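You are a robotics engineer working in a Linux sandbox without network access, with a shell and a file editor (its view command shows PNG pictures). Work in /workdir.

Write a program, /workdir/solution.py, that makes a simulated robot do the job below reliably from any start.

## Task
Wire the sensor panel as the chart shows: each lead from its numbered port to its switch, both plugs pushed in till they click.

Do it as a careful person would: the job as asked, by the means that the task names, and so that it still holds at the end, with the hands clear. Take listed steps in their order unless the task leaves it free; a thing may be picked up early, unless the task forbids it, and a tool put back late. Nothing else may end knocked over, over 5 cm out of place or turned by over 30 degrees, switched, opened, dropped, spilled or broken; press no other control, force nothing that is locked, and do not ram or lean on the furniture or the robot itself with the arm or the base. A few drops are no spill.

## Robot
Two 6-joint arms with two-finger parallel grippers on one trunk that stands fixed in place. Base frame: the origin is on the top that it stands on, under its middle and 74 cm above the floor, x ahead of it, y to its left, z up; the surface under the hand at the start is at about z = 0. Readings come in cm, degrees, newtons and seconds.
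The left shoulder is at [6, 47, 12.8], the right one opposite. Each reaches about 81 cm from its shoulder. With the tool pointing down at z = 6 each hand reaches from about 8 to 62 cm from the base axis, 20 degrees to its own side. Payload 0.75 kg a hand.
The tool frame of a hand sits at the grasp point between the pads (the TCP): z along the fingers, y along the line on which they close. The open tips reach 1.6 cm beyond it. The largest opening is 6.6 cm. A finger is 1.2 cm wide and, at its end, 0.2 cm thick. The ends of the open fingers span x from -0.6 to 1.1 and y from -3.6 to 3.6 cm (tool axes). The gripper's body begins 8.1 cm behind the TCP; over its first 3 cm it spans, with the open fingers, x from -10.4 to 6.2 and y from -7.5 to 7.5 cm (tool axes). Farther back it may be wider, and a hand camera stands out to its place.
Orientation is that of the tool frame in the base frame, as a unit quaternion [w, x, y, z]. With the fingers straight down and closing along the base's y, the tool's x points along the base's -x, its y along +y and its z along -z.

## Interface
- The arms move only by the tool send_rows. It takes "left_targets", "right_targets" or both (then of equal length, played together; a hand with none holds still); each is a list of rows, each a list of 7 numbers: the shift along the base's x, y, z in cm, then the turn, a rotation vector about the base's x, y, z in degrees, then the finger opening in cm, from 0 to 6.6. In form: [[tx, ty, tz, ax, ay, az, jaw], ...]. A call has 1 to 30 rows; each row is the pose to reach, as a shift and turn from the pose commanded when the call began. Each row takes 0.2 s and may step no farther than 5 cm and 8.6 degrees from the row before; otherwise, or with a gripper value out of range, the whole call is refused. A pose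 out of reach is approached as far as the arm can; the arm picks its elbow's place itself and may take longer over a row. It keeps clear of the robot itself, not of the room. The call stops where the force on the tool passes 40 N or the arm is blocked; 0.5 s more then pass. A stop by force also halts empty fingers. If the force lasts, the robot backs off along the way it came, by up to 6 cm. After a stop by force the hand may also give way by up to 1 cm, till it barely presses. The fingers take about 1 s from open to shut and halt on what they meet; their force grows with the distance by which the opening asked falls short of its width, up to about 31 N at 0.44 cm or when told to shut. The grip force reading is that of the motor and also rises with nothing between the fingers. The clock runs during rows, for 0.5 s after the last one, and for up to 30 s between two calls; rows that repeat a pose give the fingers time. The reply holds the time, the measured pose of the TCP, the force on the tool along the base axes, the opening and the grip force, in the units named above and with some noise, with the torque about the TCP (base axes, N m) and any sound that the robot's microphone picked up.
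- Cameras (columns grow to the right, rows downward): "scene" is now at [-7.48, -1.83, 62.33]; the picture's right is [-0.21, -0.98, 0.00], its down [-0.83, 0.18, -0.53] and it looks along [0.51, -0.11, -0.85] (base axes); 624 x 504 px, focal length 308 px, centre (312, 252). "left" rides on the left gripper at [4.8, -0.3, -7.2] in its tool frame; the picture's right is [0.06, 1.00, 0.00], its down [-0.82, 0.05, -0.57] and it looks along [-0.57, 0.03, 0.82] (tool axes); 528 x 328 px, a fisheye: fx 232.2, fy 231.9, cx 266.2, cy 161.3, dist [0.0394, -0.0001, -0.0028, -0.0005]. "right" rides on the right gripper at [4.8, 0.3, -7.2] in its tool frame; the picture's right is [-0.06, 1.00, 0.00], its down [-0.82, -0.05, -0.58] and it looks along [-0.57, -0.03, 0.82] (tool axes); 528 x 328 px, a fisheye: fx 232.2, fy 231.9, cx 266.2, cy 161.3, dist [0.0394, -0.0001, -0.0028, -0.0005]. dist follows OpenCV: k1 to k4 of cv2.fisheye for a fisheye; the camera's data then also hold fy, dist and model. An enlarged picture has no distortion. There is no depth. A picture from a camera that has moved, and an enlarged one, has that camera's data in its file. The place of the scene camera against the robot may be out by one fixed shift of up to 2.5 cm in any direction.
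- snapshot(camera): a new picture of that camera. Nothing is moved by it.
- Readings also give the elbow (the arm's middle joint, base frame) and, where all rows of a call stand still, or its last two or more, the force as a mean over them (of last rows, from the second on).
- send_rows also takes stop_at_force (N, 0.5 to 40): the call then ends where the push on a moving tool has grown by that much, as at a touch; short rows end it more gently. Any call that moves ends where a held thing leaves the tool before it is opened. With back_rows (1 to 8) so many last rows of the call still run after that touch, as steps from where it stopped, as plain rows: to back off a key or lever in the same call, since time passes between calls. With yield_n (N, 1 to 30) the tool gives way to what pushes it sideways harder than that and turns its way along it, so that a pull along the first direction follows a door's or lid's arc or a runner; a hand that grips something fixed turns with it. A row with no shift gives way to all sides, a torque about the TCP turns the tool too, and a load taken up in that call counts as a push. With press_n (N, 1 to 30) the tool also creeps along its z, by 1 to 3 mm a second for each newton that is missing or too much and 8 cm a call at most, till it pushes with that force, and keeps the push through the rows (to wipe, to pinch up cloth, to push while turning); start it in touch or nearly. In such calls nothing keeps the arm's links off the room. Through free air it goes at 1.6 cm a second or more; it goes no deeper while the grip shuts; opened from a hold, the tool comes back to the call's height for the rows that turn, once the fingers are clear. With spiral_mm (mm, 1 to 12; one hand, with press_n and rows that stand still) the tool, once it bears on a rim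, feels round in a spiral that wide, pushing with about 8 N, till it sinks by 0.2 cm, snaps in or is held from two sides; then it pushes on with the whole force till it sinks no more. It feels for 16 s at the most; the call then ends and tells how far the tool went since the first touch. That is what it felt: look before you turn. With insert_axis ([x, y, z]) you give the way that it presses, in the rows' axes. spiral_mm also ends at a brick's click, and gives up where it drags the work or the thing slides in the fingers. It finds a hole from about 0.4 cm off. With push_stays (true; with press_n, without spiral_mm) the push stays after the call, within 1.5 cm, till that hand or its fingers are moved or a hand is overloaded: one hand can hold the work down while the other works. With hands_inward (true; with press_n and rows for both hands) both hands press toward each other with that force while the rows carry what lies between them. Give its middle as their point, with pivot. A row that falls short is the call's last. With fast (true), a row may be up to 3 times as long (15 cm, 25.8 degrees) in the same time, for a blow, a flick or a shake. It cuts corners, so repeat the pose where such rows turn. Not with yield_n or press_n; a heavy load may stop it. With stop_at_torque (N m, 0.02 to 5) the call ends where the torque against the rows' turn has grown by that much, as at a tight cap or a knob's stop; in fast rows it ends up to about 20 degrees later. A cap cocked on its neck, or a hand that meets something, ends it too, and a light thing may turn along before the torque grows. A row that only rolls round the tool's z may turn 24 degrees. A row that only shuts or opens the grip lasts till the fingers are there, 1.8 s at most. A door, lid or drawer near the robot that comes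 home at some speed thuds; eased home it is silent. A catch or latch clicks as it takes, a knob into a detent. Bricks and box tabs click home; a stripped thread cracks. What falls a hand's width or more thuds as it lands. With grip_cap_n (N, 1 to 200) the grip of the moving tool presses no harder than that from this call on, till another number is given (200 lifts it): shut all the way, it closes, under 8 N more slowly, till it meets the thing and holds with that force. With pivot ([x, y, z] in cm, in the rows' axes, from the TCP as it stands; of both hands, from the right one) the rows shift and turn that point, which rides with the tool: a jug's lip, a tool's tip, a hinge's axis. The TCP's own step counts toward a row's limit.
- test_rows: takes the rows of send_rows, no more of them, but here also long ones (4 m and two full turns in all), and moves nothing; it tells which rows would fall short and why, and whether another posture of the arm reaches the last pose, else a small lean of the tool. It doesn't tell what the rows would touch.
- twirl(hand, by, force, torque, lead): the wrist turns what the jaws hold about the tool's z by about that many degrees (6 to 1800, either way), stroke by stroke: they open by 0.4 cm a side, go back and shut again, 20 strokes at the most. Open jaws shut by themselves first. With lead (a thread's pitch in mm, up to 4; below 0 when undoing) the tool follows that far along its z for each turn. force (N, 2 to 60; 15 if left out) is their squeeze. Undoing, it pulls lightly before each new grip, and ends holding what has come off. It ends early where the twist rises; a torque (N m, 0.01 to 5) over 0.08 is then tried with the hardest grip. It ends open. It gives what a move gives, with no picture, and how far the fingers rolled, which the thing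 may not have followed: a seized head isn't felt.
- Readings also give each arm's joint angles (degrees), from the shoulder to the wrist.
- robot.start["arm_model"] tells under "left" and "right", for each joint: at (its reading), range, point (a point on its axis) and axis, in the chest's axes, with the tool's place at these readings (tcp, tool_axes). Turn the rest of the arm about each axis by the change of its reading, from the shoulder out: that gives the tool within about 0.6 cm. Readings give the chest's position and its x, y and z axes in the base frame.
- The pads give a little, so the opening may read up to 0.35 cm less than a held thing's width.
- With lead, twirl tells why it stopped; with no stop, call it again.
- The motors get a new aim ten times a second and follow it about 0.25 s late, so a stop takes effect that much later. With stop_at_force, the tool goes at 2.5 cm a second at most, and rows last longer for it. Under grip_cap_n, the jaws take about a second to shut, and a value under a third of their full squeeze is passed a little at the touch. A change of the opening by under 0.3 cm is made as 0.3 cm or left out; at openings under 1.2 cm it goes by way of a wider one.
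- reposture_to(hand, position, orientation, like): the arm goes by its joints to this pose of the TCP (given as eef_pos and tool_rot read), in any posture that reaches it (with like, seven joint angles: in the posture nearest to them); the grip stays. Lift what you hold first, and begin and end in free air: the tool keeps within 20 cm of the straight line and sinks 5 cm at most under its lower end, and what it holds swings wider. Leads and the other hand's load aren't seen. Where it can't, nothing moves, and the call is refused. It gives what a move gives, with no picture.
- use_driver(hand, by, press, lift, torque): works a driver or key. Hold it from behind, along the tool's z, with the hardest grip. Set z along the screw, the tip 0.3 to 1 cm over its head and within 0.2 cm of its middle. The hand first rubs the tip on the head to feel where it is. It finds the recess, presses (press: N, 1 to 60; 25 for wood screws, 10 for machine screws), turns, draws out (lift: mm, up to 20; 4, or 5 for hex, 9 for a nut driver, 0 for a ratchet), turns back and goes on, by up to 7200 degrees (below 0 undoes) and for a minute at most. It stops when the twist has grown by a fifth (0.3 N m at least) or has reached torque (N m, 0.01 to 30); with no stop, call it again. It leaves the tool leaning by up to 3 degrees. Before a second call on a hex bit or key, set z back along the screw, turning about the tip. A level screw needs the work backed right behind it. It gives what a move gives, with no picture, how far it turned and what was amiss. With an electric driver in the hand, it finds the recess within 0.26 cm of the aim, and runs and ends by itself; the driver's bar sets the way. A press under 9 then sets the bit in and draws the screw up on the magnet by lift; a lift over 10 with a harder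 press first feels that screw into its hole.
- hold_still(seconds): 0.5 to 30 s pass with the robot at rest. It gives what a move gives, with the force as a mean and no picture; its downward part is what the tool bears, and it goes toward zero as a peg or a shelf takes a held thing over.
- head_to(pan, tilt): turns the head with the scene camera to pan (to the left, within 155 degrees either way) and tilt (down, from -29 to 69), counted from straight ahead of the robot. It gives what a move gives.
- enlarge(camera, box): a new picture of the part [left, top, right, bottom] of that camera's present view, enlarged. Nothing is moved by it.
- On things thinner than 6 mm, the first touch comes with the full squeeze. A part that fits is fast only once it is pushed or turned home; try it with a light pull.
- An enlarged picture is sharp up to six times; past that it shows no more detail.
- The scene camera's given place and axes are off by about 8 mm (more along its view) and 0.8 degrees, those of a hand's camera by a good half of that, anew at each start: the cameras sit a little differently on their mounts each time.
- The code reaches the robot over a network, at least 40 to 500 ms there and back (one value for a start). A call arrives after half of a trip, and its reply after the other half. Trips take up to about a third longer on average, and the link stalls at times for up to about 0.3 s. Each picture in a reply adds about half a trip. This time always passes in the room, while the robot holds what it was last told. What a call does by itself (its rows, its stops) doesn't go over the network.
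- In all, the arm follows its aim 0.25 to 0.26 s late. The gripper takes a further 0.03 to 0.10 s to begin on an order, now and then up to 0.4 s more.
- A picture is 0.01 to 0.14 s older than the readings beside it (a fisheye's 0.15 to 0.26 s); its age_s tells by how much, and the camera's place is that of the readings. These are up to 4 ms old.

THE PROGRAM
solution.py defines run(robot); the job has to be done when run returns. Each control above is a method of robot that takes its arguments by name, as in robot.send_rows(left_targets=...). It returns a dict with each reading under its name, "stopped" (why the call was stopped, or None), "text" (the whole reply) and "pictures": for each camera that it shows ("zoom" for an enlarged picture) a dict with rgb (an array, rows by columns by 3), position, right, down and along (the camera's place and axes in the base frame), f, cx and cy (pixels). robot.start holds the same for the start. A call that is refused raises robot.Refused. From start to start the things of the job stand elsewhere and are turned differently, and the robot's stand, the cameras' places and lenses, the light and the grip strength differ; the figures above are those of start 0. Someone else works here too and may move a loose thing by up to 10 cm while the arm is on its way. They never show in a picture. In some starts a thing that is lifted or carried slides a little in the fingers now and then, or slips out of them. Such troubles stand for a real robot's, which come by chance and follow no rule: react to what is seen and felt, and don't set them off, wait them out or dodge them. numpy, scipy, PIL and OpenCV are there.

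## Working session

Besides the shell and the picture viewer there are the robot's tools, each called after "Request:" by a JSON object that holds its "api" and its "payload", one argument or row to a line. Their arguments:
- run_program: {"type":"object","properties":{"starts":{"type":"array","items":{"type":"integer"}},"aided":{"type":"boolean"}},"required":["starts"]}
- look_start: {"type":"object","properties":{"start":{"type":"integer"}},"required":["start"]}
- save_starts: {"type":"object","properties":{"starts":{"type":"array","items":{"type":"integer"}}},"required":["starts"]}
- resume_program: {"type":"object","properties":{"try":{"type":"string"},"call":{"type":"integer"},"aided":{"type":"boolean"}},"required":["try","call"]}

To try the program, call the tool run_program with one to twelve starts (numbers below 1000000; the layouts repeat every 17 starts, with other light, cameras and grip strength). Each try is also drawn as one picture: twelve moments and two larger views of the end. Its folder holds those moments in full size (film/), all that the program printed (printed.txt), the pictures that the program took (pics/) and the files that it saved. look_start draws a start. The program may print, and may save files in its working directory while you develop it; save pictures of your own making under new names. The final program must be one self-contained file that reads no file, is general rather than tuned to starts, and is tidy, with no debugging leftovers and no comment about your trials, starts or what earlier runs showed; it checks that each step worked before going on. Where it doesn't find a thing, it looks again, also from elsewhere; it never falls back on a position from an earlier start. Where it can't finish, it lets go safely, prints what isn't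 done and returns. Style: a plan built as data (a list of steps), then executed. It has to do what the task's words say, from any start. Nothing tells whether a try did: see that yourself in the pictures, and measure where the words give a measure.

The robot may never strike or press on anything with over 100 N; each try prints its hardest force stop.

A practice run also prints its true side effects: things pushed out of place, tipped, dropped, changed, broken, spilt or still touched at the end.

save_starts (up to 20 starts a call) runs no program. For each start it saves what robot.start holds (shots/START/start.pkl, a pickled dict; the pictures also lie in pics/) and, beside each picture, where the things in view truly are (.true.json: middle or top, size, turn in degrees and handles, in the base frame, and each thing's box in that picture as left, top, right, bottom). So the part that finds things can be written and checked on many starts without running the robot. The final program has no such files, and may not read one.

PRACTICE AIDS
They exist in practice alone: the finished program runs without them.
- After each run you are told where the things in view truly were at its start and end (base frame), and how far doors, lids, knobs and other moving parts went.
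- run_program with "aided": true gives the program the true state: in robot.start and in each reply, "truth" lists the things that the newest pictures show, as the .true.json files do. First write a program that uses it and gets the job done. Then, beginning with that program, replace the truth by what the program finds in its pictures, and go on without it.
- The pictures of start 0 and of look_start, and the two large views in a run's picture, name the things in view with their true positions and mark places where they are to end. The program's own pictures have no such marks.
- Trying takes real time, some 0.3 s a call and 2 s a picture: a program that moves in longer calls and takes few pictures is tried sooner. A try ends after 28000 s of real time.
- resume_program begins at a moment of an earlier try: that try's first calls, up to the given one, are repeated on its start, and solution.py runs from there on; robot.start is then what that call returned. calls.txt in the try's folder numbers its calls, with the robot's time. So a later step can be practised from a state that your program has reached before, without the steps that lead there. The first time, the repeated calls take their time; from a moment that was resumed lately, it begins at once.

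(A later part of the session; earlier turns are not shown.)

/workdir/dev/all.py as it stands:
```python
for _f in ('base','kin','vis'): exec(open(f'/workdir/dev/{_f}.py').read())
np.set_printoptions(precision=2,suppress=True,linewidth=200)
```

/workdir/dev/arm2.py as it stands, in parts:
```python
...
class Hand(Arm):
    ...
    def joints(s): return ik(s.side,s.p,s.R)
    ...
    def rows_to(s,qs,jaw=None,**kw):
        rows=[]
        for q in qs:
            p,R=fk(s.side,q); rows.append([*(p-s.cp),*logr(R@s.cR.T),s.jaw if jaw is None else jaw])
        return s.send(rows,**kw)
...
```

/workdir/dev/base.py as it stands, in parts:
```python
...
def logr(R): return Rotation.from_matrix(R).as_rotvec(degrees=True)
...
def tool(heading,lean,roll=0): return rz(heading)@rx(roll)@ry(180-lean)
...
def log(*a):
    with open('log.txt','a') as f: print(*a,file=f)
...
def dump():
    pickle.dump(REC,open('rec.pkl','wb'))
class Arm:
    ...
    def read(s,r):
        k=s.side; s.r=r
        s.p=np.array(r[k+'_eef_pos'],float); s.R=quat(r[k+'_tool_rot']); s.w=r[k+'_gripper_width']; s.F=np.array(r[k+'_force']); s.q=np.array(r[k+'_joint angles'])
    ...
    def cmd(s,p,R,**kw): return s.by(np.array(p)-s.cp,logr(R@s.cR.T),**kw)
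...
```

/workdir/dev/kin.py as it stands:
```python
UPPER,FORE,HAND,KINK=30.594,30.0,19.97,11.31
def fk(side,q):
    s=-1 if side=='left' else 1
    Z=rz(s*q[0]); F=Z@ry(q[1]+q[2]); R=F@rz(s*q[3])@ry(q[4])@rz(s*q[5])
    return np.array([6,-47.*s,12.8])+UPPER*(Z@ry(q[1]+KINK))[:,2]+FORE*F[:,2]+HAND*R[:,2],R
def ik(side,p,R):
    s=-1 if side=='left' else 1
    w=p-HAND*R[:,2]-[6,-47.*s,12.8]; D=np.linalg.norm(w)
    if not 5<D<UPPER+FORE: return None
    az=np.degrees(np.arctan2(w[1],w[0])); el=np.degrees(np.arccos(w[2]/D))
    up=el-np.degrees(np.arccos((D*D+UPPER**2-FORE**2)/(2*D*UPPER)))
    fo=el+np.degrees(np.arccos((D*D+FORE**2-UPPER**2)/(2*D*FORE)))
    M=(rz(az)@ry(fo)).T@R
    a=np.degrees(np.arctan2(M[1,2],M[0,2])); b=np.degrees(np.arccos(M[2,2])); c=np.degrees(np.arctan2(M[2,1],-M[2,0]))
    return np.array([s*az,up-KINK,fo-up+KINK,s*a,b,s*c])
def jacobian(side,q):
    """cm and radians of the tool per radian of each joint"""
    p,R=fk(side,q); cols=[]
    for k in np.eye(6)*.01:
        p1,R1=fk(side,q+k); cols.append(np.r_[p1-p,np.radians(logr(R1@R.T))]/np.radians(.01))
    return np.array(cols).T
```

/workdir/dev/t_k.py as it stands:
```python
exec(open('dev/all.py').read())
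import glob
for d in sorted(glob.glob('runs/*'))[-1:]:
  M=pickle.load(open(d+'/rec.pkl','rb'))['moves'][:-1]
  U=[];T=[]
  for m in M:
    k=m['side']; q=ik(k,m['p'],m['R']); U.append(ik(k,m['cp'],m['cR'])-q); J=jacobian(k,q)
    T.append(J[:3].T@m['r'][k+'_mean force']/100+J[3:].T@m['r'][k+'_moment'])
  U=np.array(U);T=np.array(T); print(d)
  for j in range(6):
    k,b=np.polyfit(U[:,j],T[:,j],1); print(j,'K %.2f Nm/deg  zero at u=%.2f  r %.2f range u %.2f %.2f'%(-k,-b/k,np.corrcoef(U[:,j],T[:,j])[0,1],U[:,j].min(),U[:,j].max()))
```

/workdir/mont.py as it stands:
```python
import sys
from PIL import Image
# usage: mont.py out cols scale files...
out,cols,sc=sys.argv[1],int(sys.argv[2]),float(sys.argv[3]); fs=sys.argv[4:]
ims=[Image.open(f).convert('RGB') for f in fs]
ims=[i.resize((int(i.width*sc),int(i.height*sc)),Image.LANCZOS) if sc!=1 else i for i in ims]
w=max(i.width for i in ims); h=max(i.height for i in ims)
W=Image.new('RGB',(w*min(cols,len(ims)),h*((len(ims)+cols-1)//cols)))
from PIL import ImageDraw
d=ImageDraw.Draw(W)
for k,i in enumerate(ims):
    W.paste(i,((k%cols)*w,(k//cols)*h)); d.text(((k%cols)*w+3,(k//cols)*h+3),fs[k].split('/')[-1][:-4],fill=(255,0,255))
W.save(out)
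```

Request:
{"api": "run_program", "payload": {
  "starts": [0],
  "aided": true
}}

```text
start 0: the program ran to its end; ended at 87 s after 57 calls; force stops 1, the hardest at 40 N; side effects: none; picture: runs/008_start0/film.png
truly, at the start (base frame, cm): orange lead middle [31.7, 1.1, 0.4]; orange plug middle [31.0, 25.5, 0.7], turned 3.0 degrees; orange plug middle [31.8, -23.3, 0.7], turned 173.0 degrees; green lead middle [33.5, -15.9, 0.4]; green plug middle [35.5, 8.3, 0.7], turned 167.0 degrees; green plug middle [33.7, -40.3, 0.7], turned 1.0 degrees; yellow lead middle [11.3, -6.5, 0.3]; yellow plug middle [14.0, 17.8, 0.7], turned -3.0 degrees; yellow plug middle [8.3, -30.9, 0.7], turned 170.0 degrees; purple lead middle [25.6, -20.5, 0.3]; purple plug middle [27.1, 3.9, 0.7], turned 0.0 degrees; purple plug middle [23.8, -45.0, 0.7], turned 173.0 degrees; blue lead middle [19.4, -1.1, 0.3]; blue plug middle [20.3, 23.4, 0.7], turned 175.0 degrees; blue plug middle [18.8, -25.6, 0.7], turned 2.0 degrees; wiring chart middle [57.8, -16.1, 17.3], turned -93.0 degrees
truly, at the end (base frame, cm): orange lead middle [31.7, 1.1, 0.4]; orange plug middle [31.0, 25.5, 0.7], turned 3.0 degrees; orange plug middle [31.8, -23.3, 0.7], turned 173.0 degrees; green lead middle [33.5, -15.9, 0.4]; green plug middle [35.5, 8.3, 0.7], turned 167.0 degrees; green plug middle [33.7, -40.3, 0.7], turned 1.0 degrees; yellow lead middle [11.3, -6.5, 0.3]; yellow plug middle [14.0, 17.8, 0.7], turned -3.0 degrees; yellow plug middle [8.3, -30.9, 0.7], turned 170.0 degrees; purple lead middle [25.6, -20.5, 0.3]; purple plug middle [27.1, 3.9, 0.7], turned 0.0 degrees; purple plug middle [23.8, -45.0, 0.7], turned 173.0 degrees; blue lead middle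 [19.4, -1.1, 0.3]; blue plug middle [20.3, 23.4, 0.7], turned 175.0 degrees; blue plug middle [18.8, -25.6, 0.7], turned 2.0 degrees; wiring chart middle [57.8, -16.1, 17.3], turned -93.0 degrees
```

```bash
cd /workdir; python3 dev/t_k.py; d=$(ls -d runs/* | tail -1); cat $d/log.txt | cut -c1-200 | sed 's/  */ /g'
```

```text
runs/008_start0
0 K 1.15 Nm/deg  zero at u=0.04  r -0.95 range u -1.27 1.50
1 K 2.48 Nm/deg  zero at u=-0.40  r -0.82 range u -1.05 1.20
2 K 3.96 Nm/deg  zero at u=-0.01  r -0.93 range u -0.44 0.99
3 K 0.44 Nm/deg  zero at u=-0.45  r -0.74 range u -1.33 0.74
4 K 1.20 Nm/deg  zero at u=0.09  r -0.58 range u -0.67 1.11
5 K 0.18 Nm/deg  zero at u=0.60  r -0.80 range u -1.87 1.45
dn t 6.0 p [ 50.68 -52.17 3.96] e [ 0.68 -0.17 1.26] er [ 0.3 -2.9 -2.1] F [13.4 -0.9 9.9] w 2.07 g 0.1 stop None
dn t 7.3 p [ 50.64 -52.18 3.68] e [ 0.64 -0.18 1.28] er [ 0.3 -2.9 -2. ] F [13.9 0. 10.1] w 2.07 g 0.1 stop None
dn t 8.7 p [ 50.67 -52.16 3.42] e [ 0.67 -0.16 1.32] er [ 0.3 -2.9 -2. ] F [13. -0.4 9.1] w 2.07 g 0.1 stop None
dn t 10.0 p [ 50.65 -52.16 3.1 ] e [ 0.65 -0.16 1.3 ] er [ 0.3 -2.8 -1.9] F [13.9 -0.5 8.3] w 2.07 g 0.1 stop None
dn t 11.3 p [ 50.68 -52.13 2.73] e [ 0.68 -0.13 1.23] er [ 0.2 -2.8 -1.8] F [14. -0.7 9.3] w 2.07 g 0.0 stop None
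dn t 12.7 p [ 50.69 -52.13 2.45] e [ 0.69 -0.13 1.25] er [ 0.2 -2.8 -1.9] F [13.7 0.6 9. ] w 2.07 g 0.0 stop None
dn t 14.0 p [ 50.66 -52.15 2.19] e [ 0.66 -0.15 1.29] er [ 0.2 -2.8 -1.9] F [13.4 0. 8.6] w 2.07 g 0.1 stop None
dn t 15.4 p [ 50.66 -52.14 1.88] e [ 0.66 -0.14 1.28] er [ 0.2 -2.8 -1.9] F [12.3 -0.6 8.4] w 2.07 g 0.1 stop None
dn t 16.8 p [ 50.69 -52.12 1.8 ] e [ 0.69 -0.12 1.5 ] er [ 0. -3. -1.7] F [ 8.5 1.9 15.3] w 2.01 g 0.2 stop None
dn t 18.1 p [ 50.73 -52.1 1.78] e [ 0.73 -0.1 1.78] er [-0.2 -3. -1.5] F [ 3.5 1.5 20.3] w 1.97 g 0.0 stop None
dn t 19.4 p [ 50.75 -52.09 1.77] e [ 0.75 -0.09 2.07] er [-0.3 -3.2 -1.2] F [-1.3 2.3 25.6] w 1.94 g 0.0 stop None
dn t 20.7 p [ 50.78 -52.07 1.75] e [ 0.78 -0.07 2.35] er [-0.4 -3.3 -1.1] F [-6.1 2.2 30.4] w 1.9 g 0.1 stop None
dn t 22.1 p [ 50.8 -52.06 1.74] e [ 0.8 -0.06 2.64] er [-0.6 -3.4 -1. ] F [-7.3 4.1 34.8] w 1.9 g 0.0 stop None
dn t 23.2 p [ 50.77 -52.09 1.82] e [ 0.77 -0.09 3.02] er [-0.8 -3.6 -1.2] F [-4.3 1.7 5.8] w 2.01 g 0.1 stop stopped in row 3 (right hand): the force on the tool passed its limit at 40 N (the rea
end t 85.0 p [ 50.75 -52.73 1.85] e [-0.09 0.09 0.04] er [-0.1 0.2 0.5] F [-4.7 0.4 0.4] w 2.07 g 0.0 stop None
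```

```bash
cd /workdir; cat > dev/e4.py <<'E'
def run(robot):
  try:
    np.set_printoptions(precision=2,suppress=True,linewidth=200,sign=' ',floatmode='fixed')
    for side,s in (('left',1),('right',-1)):
      H=Hand(robot,side)
      H.cmd([30,s*47,26],tool(0,0),step=4)
      for P,h in (([44,52,8],40),([24,30,9],0),([24,5,9],0),([22,25,9],85)):
        H.cmd(np.array(P)*[1,s,1],tool(h*s,25),step=4)
        q0=ik(side,H.cp,H.cR); U=[];T=[]
        for sg in (1,-1):
            d=np.array([1.5,2.5,2,2.5,2.5,3])*sg
            H.rows_to([q0-d*.5,q0-d,q0-d,q0-d*.6,q0-d*.2,q0,q0,q0]); q=H.joints(); U.append(q0-q); J=jacobian(side,q)
            T.append(J[:3].T@H.r[side+'_mean force']/100+J[3:].T@H.r[side+'_moment'])
        log(side[0],q0.round().astype(int),'band',U[0]-U[1],'mid',(U[0]+U[1])/2,'K',-(T[0]-T[1])/(U[0]-U[1]))
      H.cmd([30,s*47,26],tool(0,0),step=4)
  finally: dump()
E
./mk base.py kin.py vis.py arm2.py e4.py
```

```text
(no output)
```

Request:
{"api": "run_program", "payload": {
  "starts": [0,6,28],
  "aided": true
}}

```text
start 0: the program ran to its end; ended at 67 s after 28 calls; force stops 1, the hardest at 40 N; side effects: none; picture: runs/009_start0/film.png
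truly, at the start (base frame, cm): orange lead middle [31.7, 1.1, 0.4]; orange plug middle [31.0, 25.5, 0.7], turned 3.0 degrees; orange plug middle [31.8, -23.3, 0.7], turned 173.0 degrees; green lead middle [33.5, -15.9, 0.4]; green plug middle [35.5, 8.3, 0.7], turned 167.0 degrees; green plug middle [33.7, -40.3, 0.7], turned 1.0 degrees; yellow lead middle [11.3, -6.5, 0.3]; yellow plug middle [14.0, 17.8, 0.7], turned -3.0 degrees; yellow plug middle [8.3, -30.9, 0.7], turned 170.0 degrees; purple lead middle [25.6, -20.5, 0.3]; purple plug middle [27.1, 3.9, 0.7], turned 0.0 degrees; purple plug middle [23.8, -45.0, 0.7], turned 173.0 degrees; blue lead middle [19.4, -1.1, 0.3]; blue plug middle [20.3, 23.4, 0.7], turned 175.0 degrees; blue plug middle [18.8, -25.6, 0.7], turned 2.0 degrees; wiring chart middle [57.8, -16.1, 17.3], turned -93.0 degrees
truly, at the end (base frame, cm): orange lead middle [31.7, 1.1, 0.4]; orange plug middle [31.0, 25.5, 0.7], turned 3.0 degrees; orange plug middle [31.8, -23.3, 0.7], turned 173.0 degrees; green lead middle [33.5, -15.9, 0.4]; green plug middle [35.5, 8.3, 0.7], turned 167.0 degrees; green plug middle [33.7, -40.3, 0.7], turned 1.0 degrees; yellow lead middle [11.3, -6.5, 0.3]; yellow plug middle [14.0, 17.8, 0.7], turned -3.0 degrees; yellow plug middle [8.3, -30.9, 0.7], turned 170.0 degrees; purple lead middle [25.6, -20.5, 0.3]; purple plug middle [27.1, 3.9, 0.7], turned 0.0 degrees; purple plug middle [23.8, -45.0, 0.7], turned 173.0 degrees; blue lead middle [19.4, -1.1, 0.3]; blue plug middle [20.3, 23.4, 0.7], turned 175.0 degrees; blue plug middle [18.8, -25.6, 0.7], turned 2.0 degrees

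start 6: the program crashed; ended at 0 s after 1 calls; force stops 0; side effects: none; picture: runs/009_start6/film.png
truly, at the start (base frame, cm): orange lead middle [28.6, 17.6, 0.4]; orange plug middle [33.1, 41.7, 0.7], turned -7.0 degrees; orange plug middle [22.8, -6.2, 0.8], turned 167.0 degrees; green lead middle [34.5, 1.6, 0.3]; green plug middle [33.7, 26.1, 0.7], turned 179.0 degrees; green plug middle [35.7, -22.9, 0.7], turned 6.0 degrees; yellow lead middle [12.4, 11.5, 0.3]; yellow plug middle [14.1, 36.0, 0.7], turned -1.0 degrees; yellow plug middle [10.5, -12.9, 0.7], turned 172.0 degrees; purple lead middle [25.5, 8.2, 0.3]; purple plug middle [26.1, 32.4, 0.7], turned -1.0 degrees; purple plug middle [26.3, -16.2, 0.7], turned 174.0 degrees; blue lead middle [16.1, 3.9, 0.3]; blue plug middle [18.7, 28.3, 0.7], turned 171.0 degrees; blue plug middle [13.8, -20.5, 0.7], turned -2.0 degrees; wiring chart middle [59.7, 13.1, 17.3], turned -100.0 degrees
truly, at the end (base frame, cm): orange lead middle [28.6, 17.6, 0.4]; orange plug middle [33.1, 41.7, 0.7], turned -7.0 degrees; orange plug middle [22.8, -6.2, 0.8], turned 167.0 degrees; green lead middle [34.5, 1.6, 0.3]; green plug middle [33.7, 26.1, 0.7], turned 179.0 degrees; green plug middle [35.7, -22.9, 0.7], turned 6.0 degrees; yellow lead middle [12.4, 11.5, 0.3]; yellow plug middle [14.1, 36.0, 0.7], turned -1.0 degrees; yellow plug middle [10.5, -12.9, 0.7], turned 172.0 degrees; purple lead middle [25.5, 8.2, 0.3]; purple plug middle [26.1, 32.4, 0.7], turned -1.0 degrees; purple plug middle [26.3, -16.2, 0.7], turned 174.0 degrees; blue lead middle [16.1, 3.9, 0.3]; blue plug middle [18.7, 28.3, 0.7], turned 171.0 degrees; blue plug middle [13.8, -20.5, 0.7], turned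 -2.0 degrees; wiring chart middle [59.7, 13.1, 17.3], turned -100.0 degrees
Traceback (most recent call last):
  File "solution.py", line 291, in run
    H.cmd([30,s*47,26],tool(0,0),step=4)
    ~~~~~^^^^^^^^^^^^^^^^^^^^^^^^^^^^^^^
  File "solution.py", line 38, in cmd
    def cmd(s,p,R,**kw): return s.by(np.array(p)-s.cp,logr(R@s.cR.T),**kw)
                                ~~~~^^^^^^^^^^^^^^^^^^^^^^^^^^^^^^^^^^^^^^
  File "solution.py", line 36, in by
    r=s.send([[*(d/k*min(i,n)/n),*(w/k*min(i,n)/n),jaw] for i in range(1,n+1+hold)],**kw)
  File "solution.py", line 27, in send
    r=s.robot.send_rows(**{s.side+'_targets':rows},**kw); s.read(r)
Refused: 6.61 is not a number from 0 to 6.6

start 28: the program ran to its end; ended at 71 s after 28 calls; force stops 0; side effects: none; picture: runs/009_start28/film.png
truly, at the start (base frame, cm): orange lead middle [30.3, 7.3, 0.6]; orange plug middle [30.9, 31.6, 0.7], turned 176.0 degrees; orange plug middle [36.0, -16.0, 0.7], turned 26.0 degrees; green lead middle [37.1, -10.1, 0.4]; green plug middle [37.4, 14.4, 0.7], turned 176.0 degrees; green plug middle [36.5, -34.6, 0.8], turned -10.0 degrees; yellow lead middle [22.3, 1.1, 0.3]; yellow plug middle [25.6, 25.3, 0.7], turned -5.0 degrees; yellow plug middle [18.7, -23.2, 0.7], turned 168.0 degrees; purple lead middle [35.5, -19.7, 0.3]; purple plug middle [32.2, 4.5, 0.7], turned 12.0 degrees; purple plug middle [39.3, -43.9, 0.7], turned -175.0 degrees; blue lead middle [26.3, -16.3, 0.3]; blue plug middle [24.0, 8.1, 0.7], turned -177.0 degrees; blue plug middle [29.3, -40.6, 0.7], turned 10.0 degrees; wiring chart middle [65.9, -9.8, 17.3], turned -86.0 degrees
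truly, at the end (base frame, cm): orange lead middle [30.3, 7.3, 0.6]; orange plug middle [30.9, 31.6, 0.7], turned 176.0 degrees; orange plug middle [36.0, -16.0, 0.7], turned 26.0 degrees; green lead middle [37.1, -10.1, 0.4]; green plug middle [37.4, 14.4, 0.7], turned 176.0 degrees; green plug middle [36.5, -34.6, 0.8], turned -10.0 degrees; yellow lead middle [22.3, 1.1, 0.3]; yellow plug middle [25.6, 25.3, 0.7], turned -5.0 degrees; yellow plug middle [18.7, -23.2, 0.7], turned 168.0 degrees; purple lead middle [35.5, -19.7, 0.3]; purple plug middle [32.2, 4.5, 0.7], turned 12.0 degrees; purple plug middle [39.3, -43.9, 0.7], turned -175.0 degrees; blue lead middle [26.3, -16.3, 0.3]; blue plug middle [24.0, 8.1, 0.7], turned -177.0 degrees; blue plug middle [29.3, -40.6, 0.7], turned 10.0 degrees
```

```bash
cd /workdir; cat runs/009*/log.txt
```

```text
l [  1   1 123 -26  40  58] band [ 0.26  0.99  0.75  0.11  0.45 -0.13] mid [-0.56 -0.10 -0.51  1.31 -0.50 -1.39] K [ 1.19  2.02  1.84  4.28  0.55 -0.74]
l [ 61 -23 144 -29  49  78] band [ 0.41  0.51  0.81  0.14  0.44  0.73] mid [-0.82  0.47 -0.20  0.76 -1.20 -0.97] K [ 0.14  2.32  2.01  4.86  0.81  0.19]
l [ 77  19  94 -27  63  89] band [ 0.37  1.29  0.56  0.47  0.50  0.23] mid [-0.38 -0.61 -0.17  0.72 -0.78 -0.57] K [ 0.59  1.84  2.53  1.31  0.16  0.41]
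l [ 63   4 116 -13  81 153] band [ 0.24  0.96  0.76  0.45  0.30  0.17] mid [-0.25 -0.80  0.52  0.17 -1.65 -0.21] K [ 0.22  1.61  1.44  1.13 -0.22  0.41]
r [  1   1 123 -26  40  58] band [ 0.43  1.45  1.09  0.19  0.76 -0.40] mid [ 0.87  7.33  0.19 -7.80 -8.06 14.29] K [ 0.97  2.99  4.22  1.99  1.66  0.37]
r [ 61 -23 144 -29  49  78] band [-0.23  0.64  0.55  0.76  0.30 -0.41] mid [ -4.30   5.47   4.62  -6.65 -10.89   9.95] K [-0.24  1.84  2.94  0.75  1.51 -0.20]
r [ 77  19  94 -27  63  89] band [ 0.48  1.48  0.74  0.01  0.38  0.48] mid [-1.99  2.25  3.60 -4.63 -5.96  9.08] K [ 0.44  1.62  1.75 41.90 -0.00  0.19]
r [ 63   4 116 -13  81 153] band [ 0.18  1.11  0.73  0.32  0.46  0.38] mid [-4.23  5.63  1.08 -1.79 -5.01  4.26] K [ 0.55  1.38  1.53  1.48 -0.25  0.17]
l [  1   1 123 -26  40  58] band [ 0.22  1.15  0.83  0.46  0.31  0.22] mid [ 0.40  0.97 -0.84 -0.79  0.20  1.19] K [ 0.54  1.88  2.09  0.99  1.28  0.65]
l [ 61 -23 144 -29  49  78] band [ 0.67  0.84  0.49  0.28  0.87  0.57] mid [-0.09  1.88 -0.44 -0.25 -0.85  0.76] K [ 0.08  1.48  3.29  2.13  0.31  0.17]
l [ 77  19  94 -27  63  89] band [ 0.08  1.64  0.43  0.67  0.61  0.33] mid [-0.31  0.50 -1.17  0.55  0.20 -0.16] K [ 0.96  1.57  4.00  0.94  0.43  0.31]
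l [ 63   4 116 -13  81 153] band [ 0.36  1.09  0.85  0.12  0.02  0.54] mid [-0.71  0.03  0.21  0.89 -1.79 -0.29] K [ 0.05  1.34  1.25  3.58 -8.74  0.13]
r [  1   1 123 -26  40  58] band [ 0.19  0.95  0.82  0.07  0.11  0.03] mid [ 0.22  0.54 -0.86 -0.21  0.10  0.45] K [ 0.92  2.16  1.64  6.33  2.28  4.85]
r [ 61 -23 144 -29  49  78] band [-0.09  0.61  0.72  0.64  0.18 -0.61] mid [-0.21  1.29 -0.46 -0.25 -0.71  0.43] K [-1.91  2.00  1.92  0.93  1.20 -0.16]
r [ 77  19  94 -27  63  89] band [ 0.51  1.68  0.41 -0.14  0.73  0.40] mid [-0.25  0.20 -1.12  0.48  0.22 -0.37] K [ 0.36  1.35  2.98 -4.26  0.02  0.25]
r [ 63   4 116 -13  81 153] band [ 0.13  0.81  0.67  0.10  0.19  0.41] mid [-0.66  0.02 -0.03  0.69 -1.22 -0.44] K [ 0.09  1.76  1.35  4.00 -0.52  0.04]
```

```bash
cd /workdir; cat > dev/t_m.py <<'E'
exec(open('dev/all.py').read())
M=pickle.load(open('runs/009_start0/rec.pkl','rb'))['moves']
for m in M[14:18]:
    k=m['side']; r=m['r']; print(r['t'],k,m['cp'],m['p'],logr(m['R']@m['cR'].T),r[k+'_force'],r[k+'_moment'],r[k+'_joint angles'],r['stopped'])
M=pickle.load(open('runs/008_start0/rec.pkl','rb'))['moves']
m=M[0];k='right';r=m['r'];print(r['text'])
E
python3 dev/t_m.py; python3 mont.py v/a.png 3 1 runs/009_start0/film/0[567]* runs/008_start0/film/0[012]*
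```

```text
34.7 right [ 30. -47.  26.] [ 30.2  -46.9   26.12] [0.23 0.11 0.23] [4.2, 0.5, 3.3] [0.03, 0.03, -0.03] [0.1, -21.8, 0.0, 105.6, 0.2, 96.3, -0.1] None
37.0 right [ 44. -52.   8.] [ 41.27 -51.6   10.93] [0.69 4.74 6.27] [3.1, -0.7, -3.2] [-0.06, -0.11, 0.08] [-0.1, -5.5, 0.0, 122.5, -17.7, 47.9, 43.3] stopped in row 7 (right hand): the force on the tool passed its limit at 40 N (the readings are from after the stop); the commanded pose is now the measured one
39.3 right [ 44. -52.   8.] [ 41.87 -51.7   12.35] [0.82 1.91 5.57] [3.7, -1.8, 8.4] [0.3, -0.23, 0.03] [-0.3, -7.0, 0.0, 121.8, -17.8, 47.6, 44.0] None
41.7 right [ 44. -52.   8.] [ 41.01 -51.44  10.75] [0.93 5.27 6.05] [1.4, -0.1, -3.2] [-0.09, 0.14, -0.03] [0.1, -5.5, 0.0, 122.8, -17.5, 48.3, 43.4] None
t: 24.8
left_eef_pos: [39.6, 46.96, 26.13]
left_tool_rot: [-0.008, 0.0, 1.0, 0.0]
left_force: [0.6, -0.1, 0.2]
left_mean force: [0.46, -0.22, 0.14]
left_moment: [0.04, 0.09, 0.03]
left_gripper_width: 6.6
left_finger_force: 0.0
left_joint angles: [0.1, -3.6, 0.0, 87.9, 0.0, 96.6, 0.0]
left_elbow: [10.11, 47.02, 43.1]
right_eef_pos: [50.95, -52.36, 2.14]
right_tool_rot: [0.238, 0.341, 0.906, -0.081]
right_force: [-3.1, 0.0, -2.5]
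right_mean force: [-1.99, -0.48, -2.13]
right_moment: [0.11, -0.09, 0.04]
right_gripper_width: 2.07
right_finger_force: 0.1
right_joint angles: [1.2, 18.1, 0.0, 113.4, -37.6, 31.2, 72.0]
right_elbow: [21.01, -46.72, 39.5]
right joints allow a turn about the tool's z of: [100.0, -240.0]
chest position: [0.01, 0.0, 12.79]
chest axes: [[1.0, 0.0, 0.0], [0.0, 1.0, 0.0], [0.0, 0.0, 1.0]]
head pan, tilt: [-12.2, 58.3]
stops so far: 1, the hardest at 40 N
```

View /workdir/v/a.png

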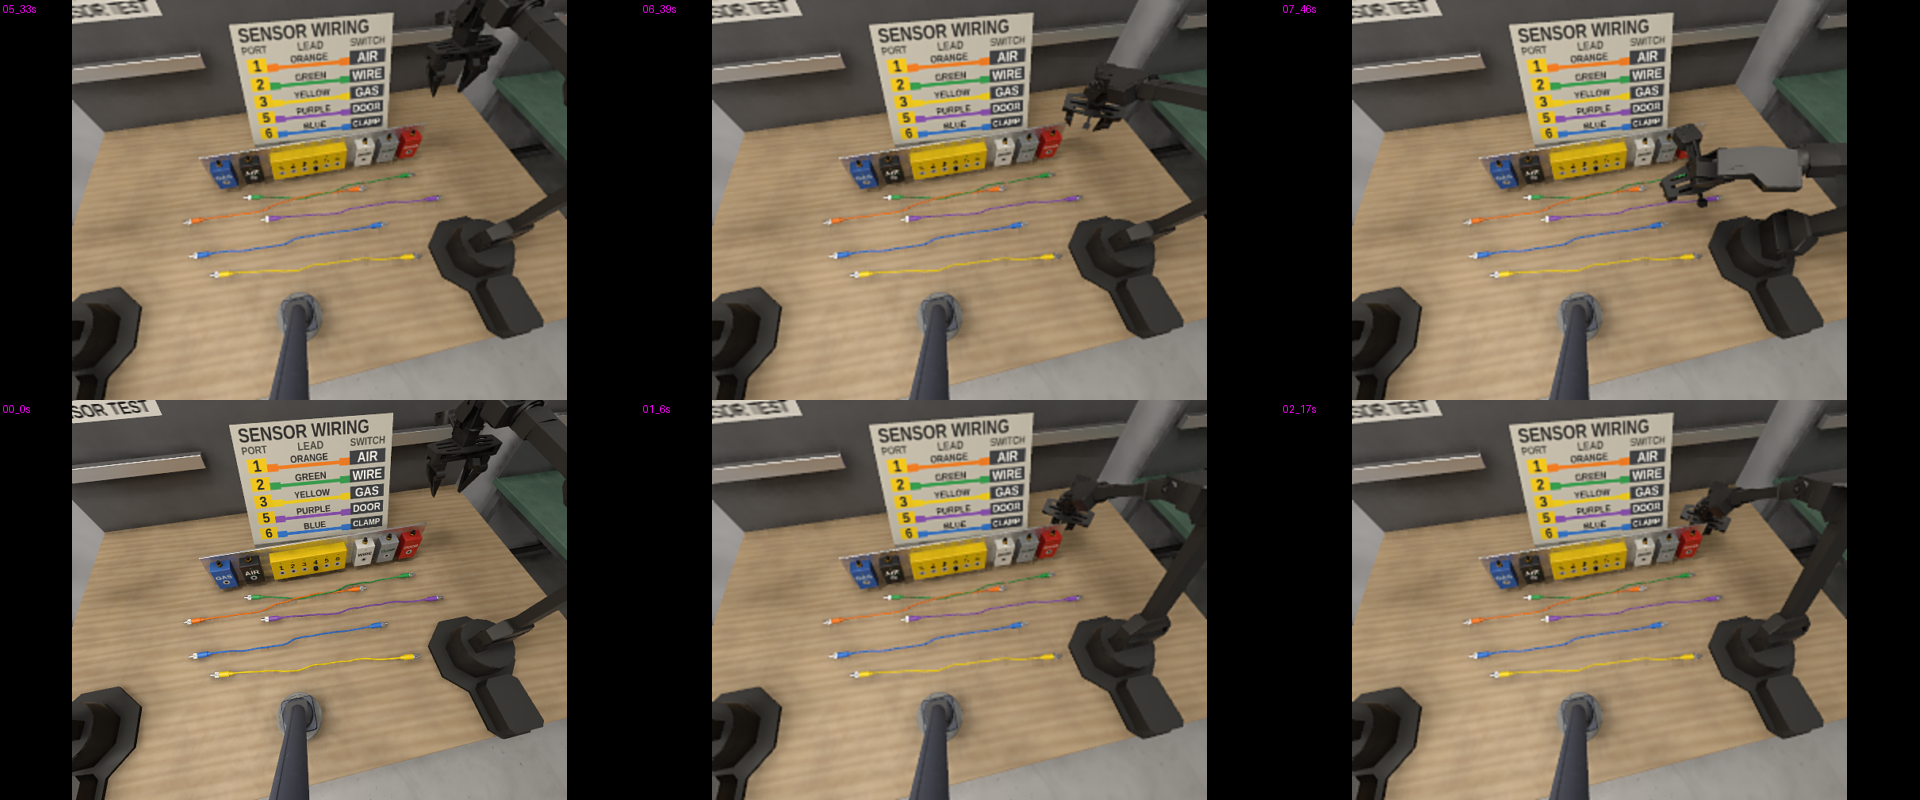

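```bash
cd /workdir; ls; ls dev runs; cat mk; cat dev/base.py dev/kin.py
```

```text
__pycache__
dev
mk
mont.py
pics
runs
shots
solution.py
start0
v
dev:
all.py
arm2.py
base.py
e1.py
e2.py
e3.py
e4.py
kin.py
t_col.py
t_f.py
t_f2.py
t_j.py
t_k.py
t_m.py
t_p.py
t_p2.py
t_p3.py
t_v.py
vis.py

runs:
002_start0
003_start0
004_start0
005_start0
006_start0
006_start2
006_start6
007_start0
007_start6
008_start0
009_start0
009_start28
009_start6
#!/bin/sh
cd /workdir/dev; cat "$@" > ../solution.py; python3 -m py_compile ../solution.py
import numpy as np, cv2, pickle, json
from scipy.spatial.transform import Rotation
from scipy.optimize import least_squares
def unit(v):
    v=np.asarray(v,float); return v/np.linalg.norm(v,axis=-1,keepdims=True)
def rotv(v): return Rotation.from_rotvec(np.asarray(v,float),degrees=True).as_matrix()
def logr(R): return Rotation.from_matrix(R).as_rotvec(degrees=True)
def rx(a): return rotv([a,0,0])
def ry(a): return rotv([0,a,0])
def rz(a): return rotv([0,0,a])
def quat(q): return Rotation.from_quat([q[1],q[2],q[3],q[0]]).as_matrix()
def tool(heading,lean,roll=0): return rz(heading)@rx(roll)@ry(180-lean)
LOG=[]
def log(*a):
    with open('log.txt','a') as f: print(*a,file=f)
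REC={}
def dump():
    pickle.dump(REC,open('rec.pkl','wb'))
class Arm:
    def __init__(s,robot,side):
        s.robot=robot; s.side=side; s.read(robot.start); s.cp=s.p.copy(); s.cR=s.R.copy(); s.jaw=s.w
    def read(s,r):
        k=s.side; s.r=r
        s.p=np.array(r[k+'_eef_pos'],float); s.R=quat(r[k+'_tool_rot']); s.w=r[k+'_gripper_width']; s.F=np.array(r[k+'_force']); s.q=np.array(r[k+'_joint angles'])
    def send(s,rows,**kw):
        rows=[[float(x) for x in r] for r in rows]
        r=s.robot.send_rows(**{s.side+'_targets':rows},**kw); s.read(r)
        s.cp=s.cp+np.array(rows[-1][:3]); s.cR=rotv(rows[-1][3:6])@s.cR; s.jaw=rows[-1][6]
        REC.setdefault('moves',[]).append(dict(side=s.side,cp=s.cp,cR=s.cR,p=s.p,R=s.R,r={k:v for k,v in r.items() if k not in('pictures','truth')}))
        return r
    def by(s,d,w=(0,0,0),jaw=None,step=2.5,astep=7,hold=0,**kw):
        d=np.array(d,float); w=np.array(w,float); jaw=s.jaw if jaw is None else jaw
        n=int(max(1,np.ceil(np.linalg.norm(d)/step),np.ceil(np.linalg.norm(w)/astep)))
        k=int(np.ceil((n+hold)/30)); n=int(np.ceil(n/k))
        for _ in range(k):
            r=s.send([[*(d/k*min(i,n)/n),*(w/k*min(i,n)/n),jaw] for i in range(1,n+1+hold)],**kw)
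        return r
    def cmd(s,p,R,**kw): return s.by(np.array(p)-s.cp,logr(R@s.cR.T),**kw)
    def to(s,p,R,**kw): return s.by(np.array(p)-s.p,logr(R@s.R.T),**kw)
    def st(s,tag=''):
        log(tag,'t',s.r['t'],'p',s.p,'e',(s.p-s.cp).round(2),'er',logr(s.R@s.cR.T).round(1),'F',s.F,'w',s.w,'g',s.r[s.side+'_finger_force'],'stop',s.r['stopped'])
    def pic(s,tag,box=None):
        if box is None: r=s.robot.snapshot(camera=s.side); p=r['pictures'][s.side]
        else: r=s.robot.enlarge(camera=s.side,box=[int(b) for b in box]); p=r['pictures']['zoom']
        REC[tag]=dict(pic=p,p=s.p,R=s.R,q=s.q,w=s.w,truth=r.get('truth'),side=s.side); return p
def plugs(r): return [t for t in r['truth'] if 'plug' in t['name']]
UPPER,FORE,HAND,KINK=30.594,30.0,19.97,11.31
def fk(side,q):
    s=-1 if side=='left' else 1
    Z=rz(s*q[0]); F=Z@ry(q[1]+q[2]); R=F@rz(s*q[3])@ry(q[4])@rz(s*q[5])
    return np.array([6,-47.*s,12.8])+UPPER*(Z@ry(q[1]+KINK))[:,2]+FORE*F[:,2]+HAND*R[:,2],R
def ik(side,p,R):
    s=-1 if side=='left' else 1
    w=p-HAND*R[:,2]-[6,-47.*s,12.8]; D=np.linalg.norm(w)
    if not 5<D<UPPER+FORE: return None
    az=np.degrees(np.arctan2(w[1],w[0])); el=np.degrees(np.arccos(w[2]/D))
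    up=el-np.degrees(np.arccos((D*D+UPPER**2-FORE**2)/(2*D*UPPER)))
    fo=el+np.degrees(np.arccos((D*D+FORE**2-UPPER**2)/(2*D*FORE)))
    M=(rz(az)@ry(fo)).T@R
    a=np.degrees(np.arctan2(M[1,2],M[0,2])); b=np.degrees(np.arccos(M[2,2])); c=np.degrees(np.arctan2(M[2,1],-M[2,0]))
    return np.array([s*az,up-KINK,fo-up+KINK,s*a,b,s*c])
def jacobian(side,q):
    """cm and radians of the tool per radian of each joint"""
    p,R=fk(side,q); cols=[]
    for k in np.eye(6)*.01:
        p1,R1=fk(side,q+k); cols.append(np.r_[p1-p,np.radians(logr(R1@R.T))]/np.radians(.01))
    return np.array(cols).T
```

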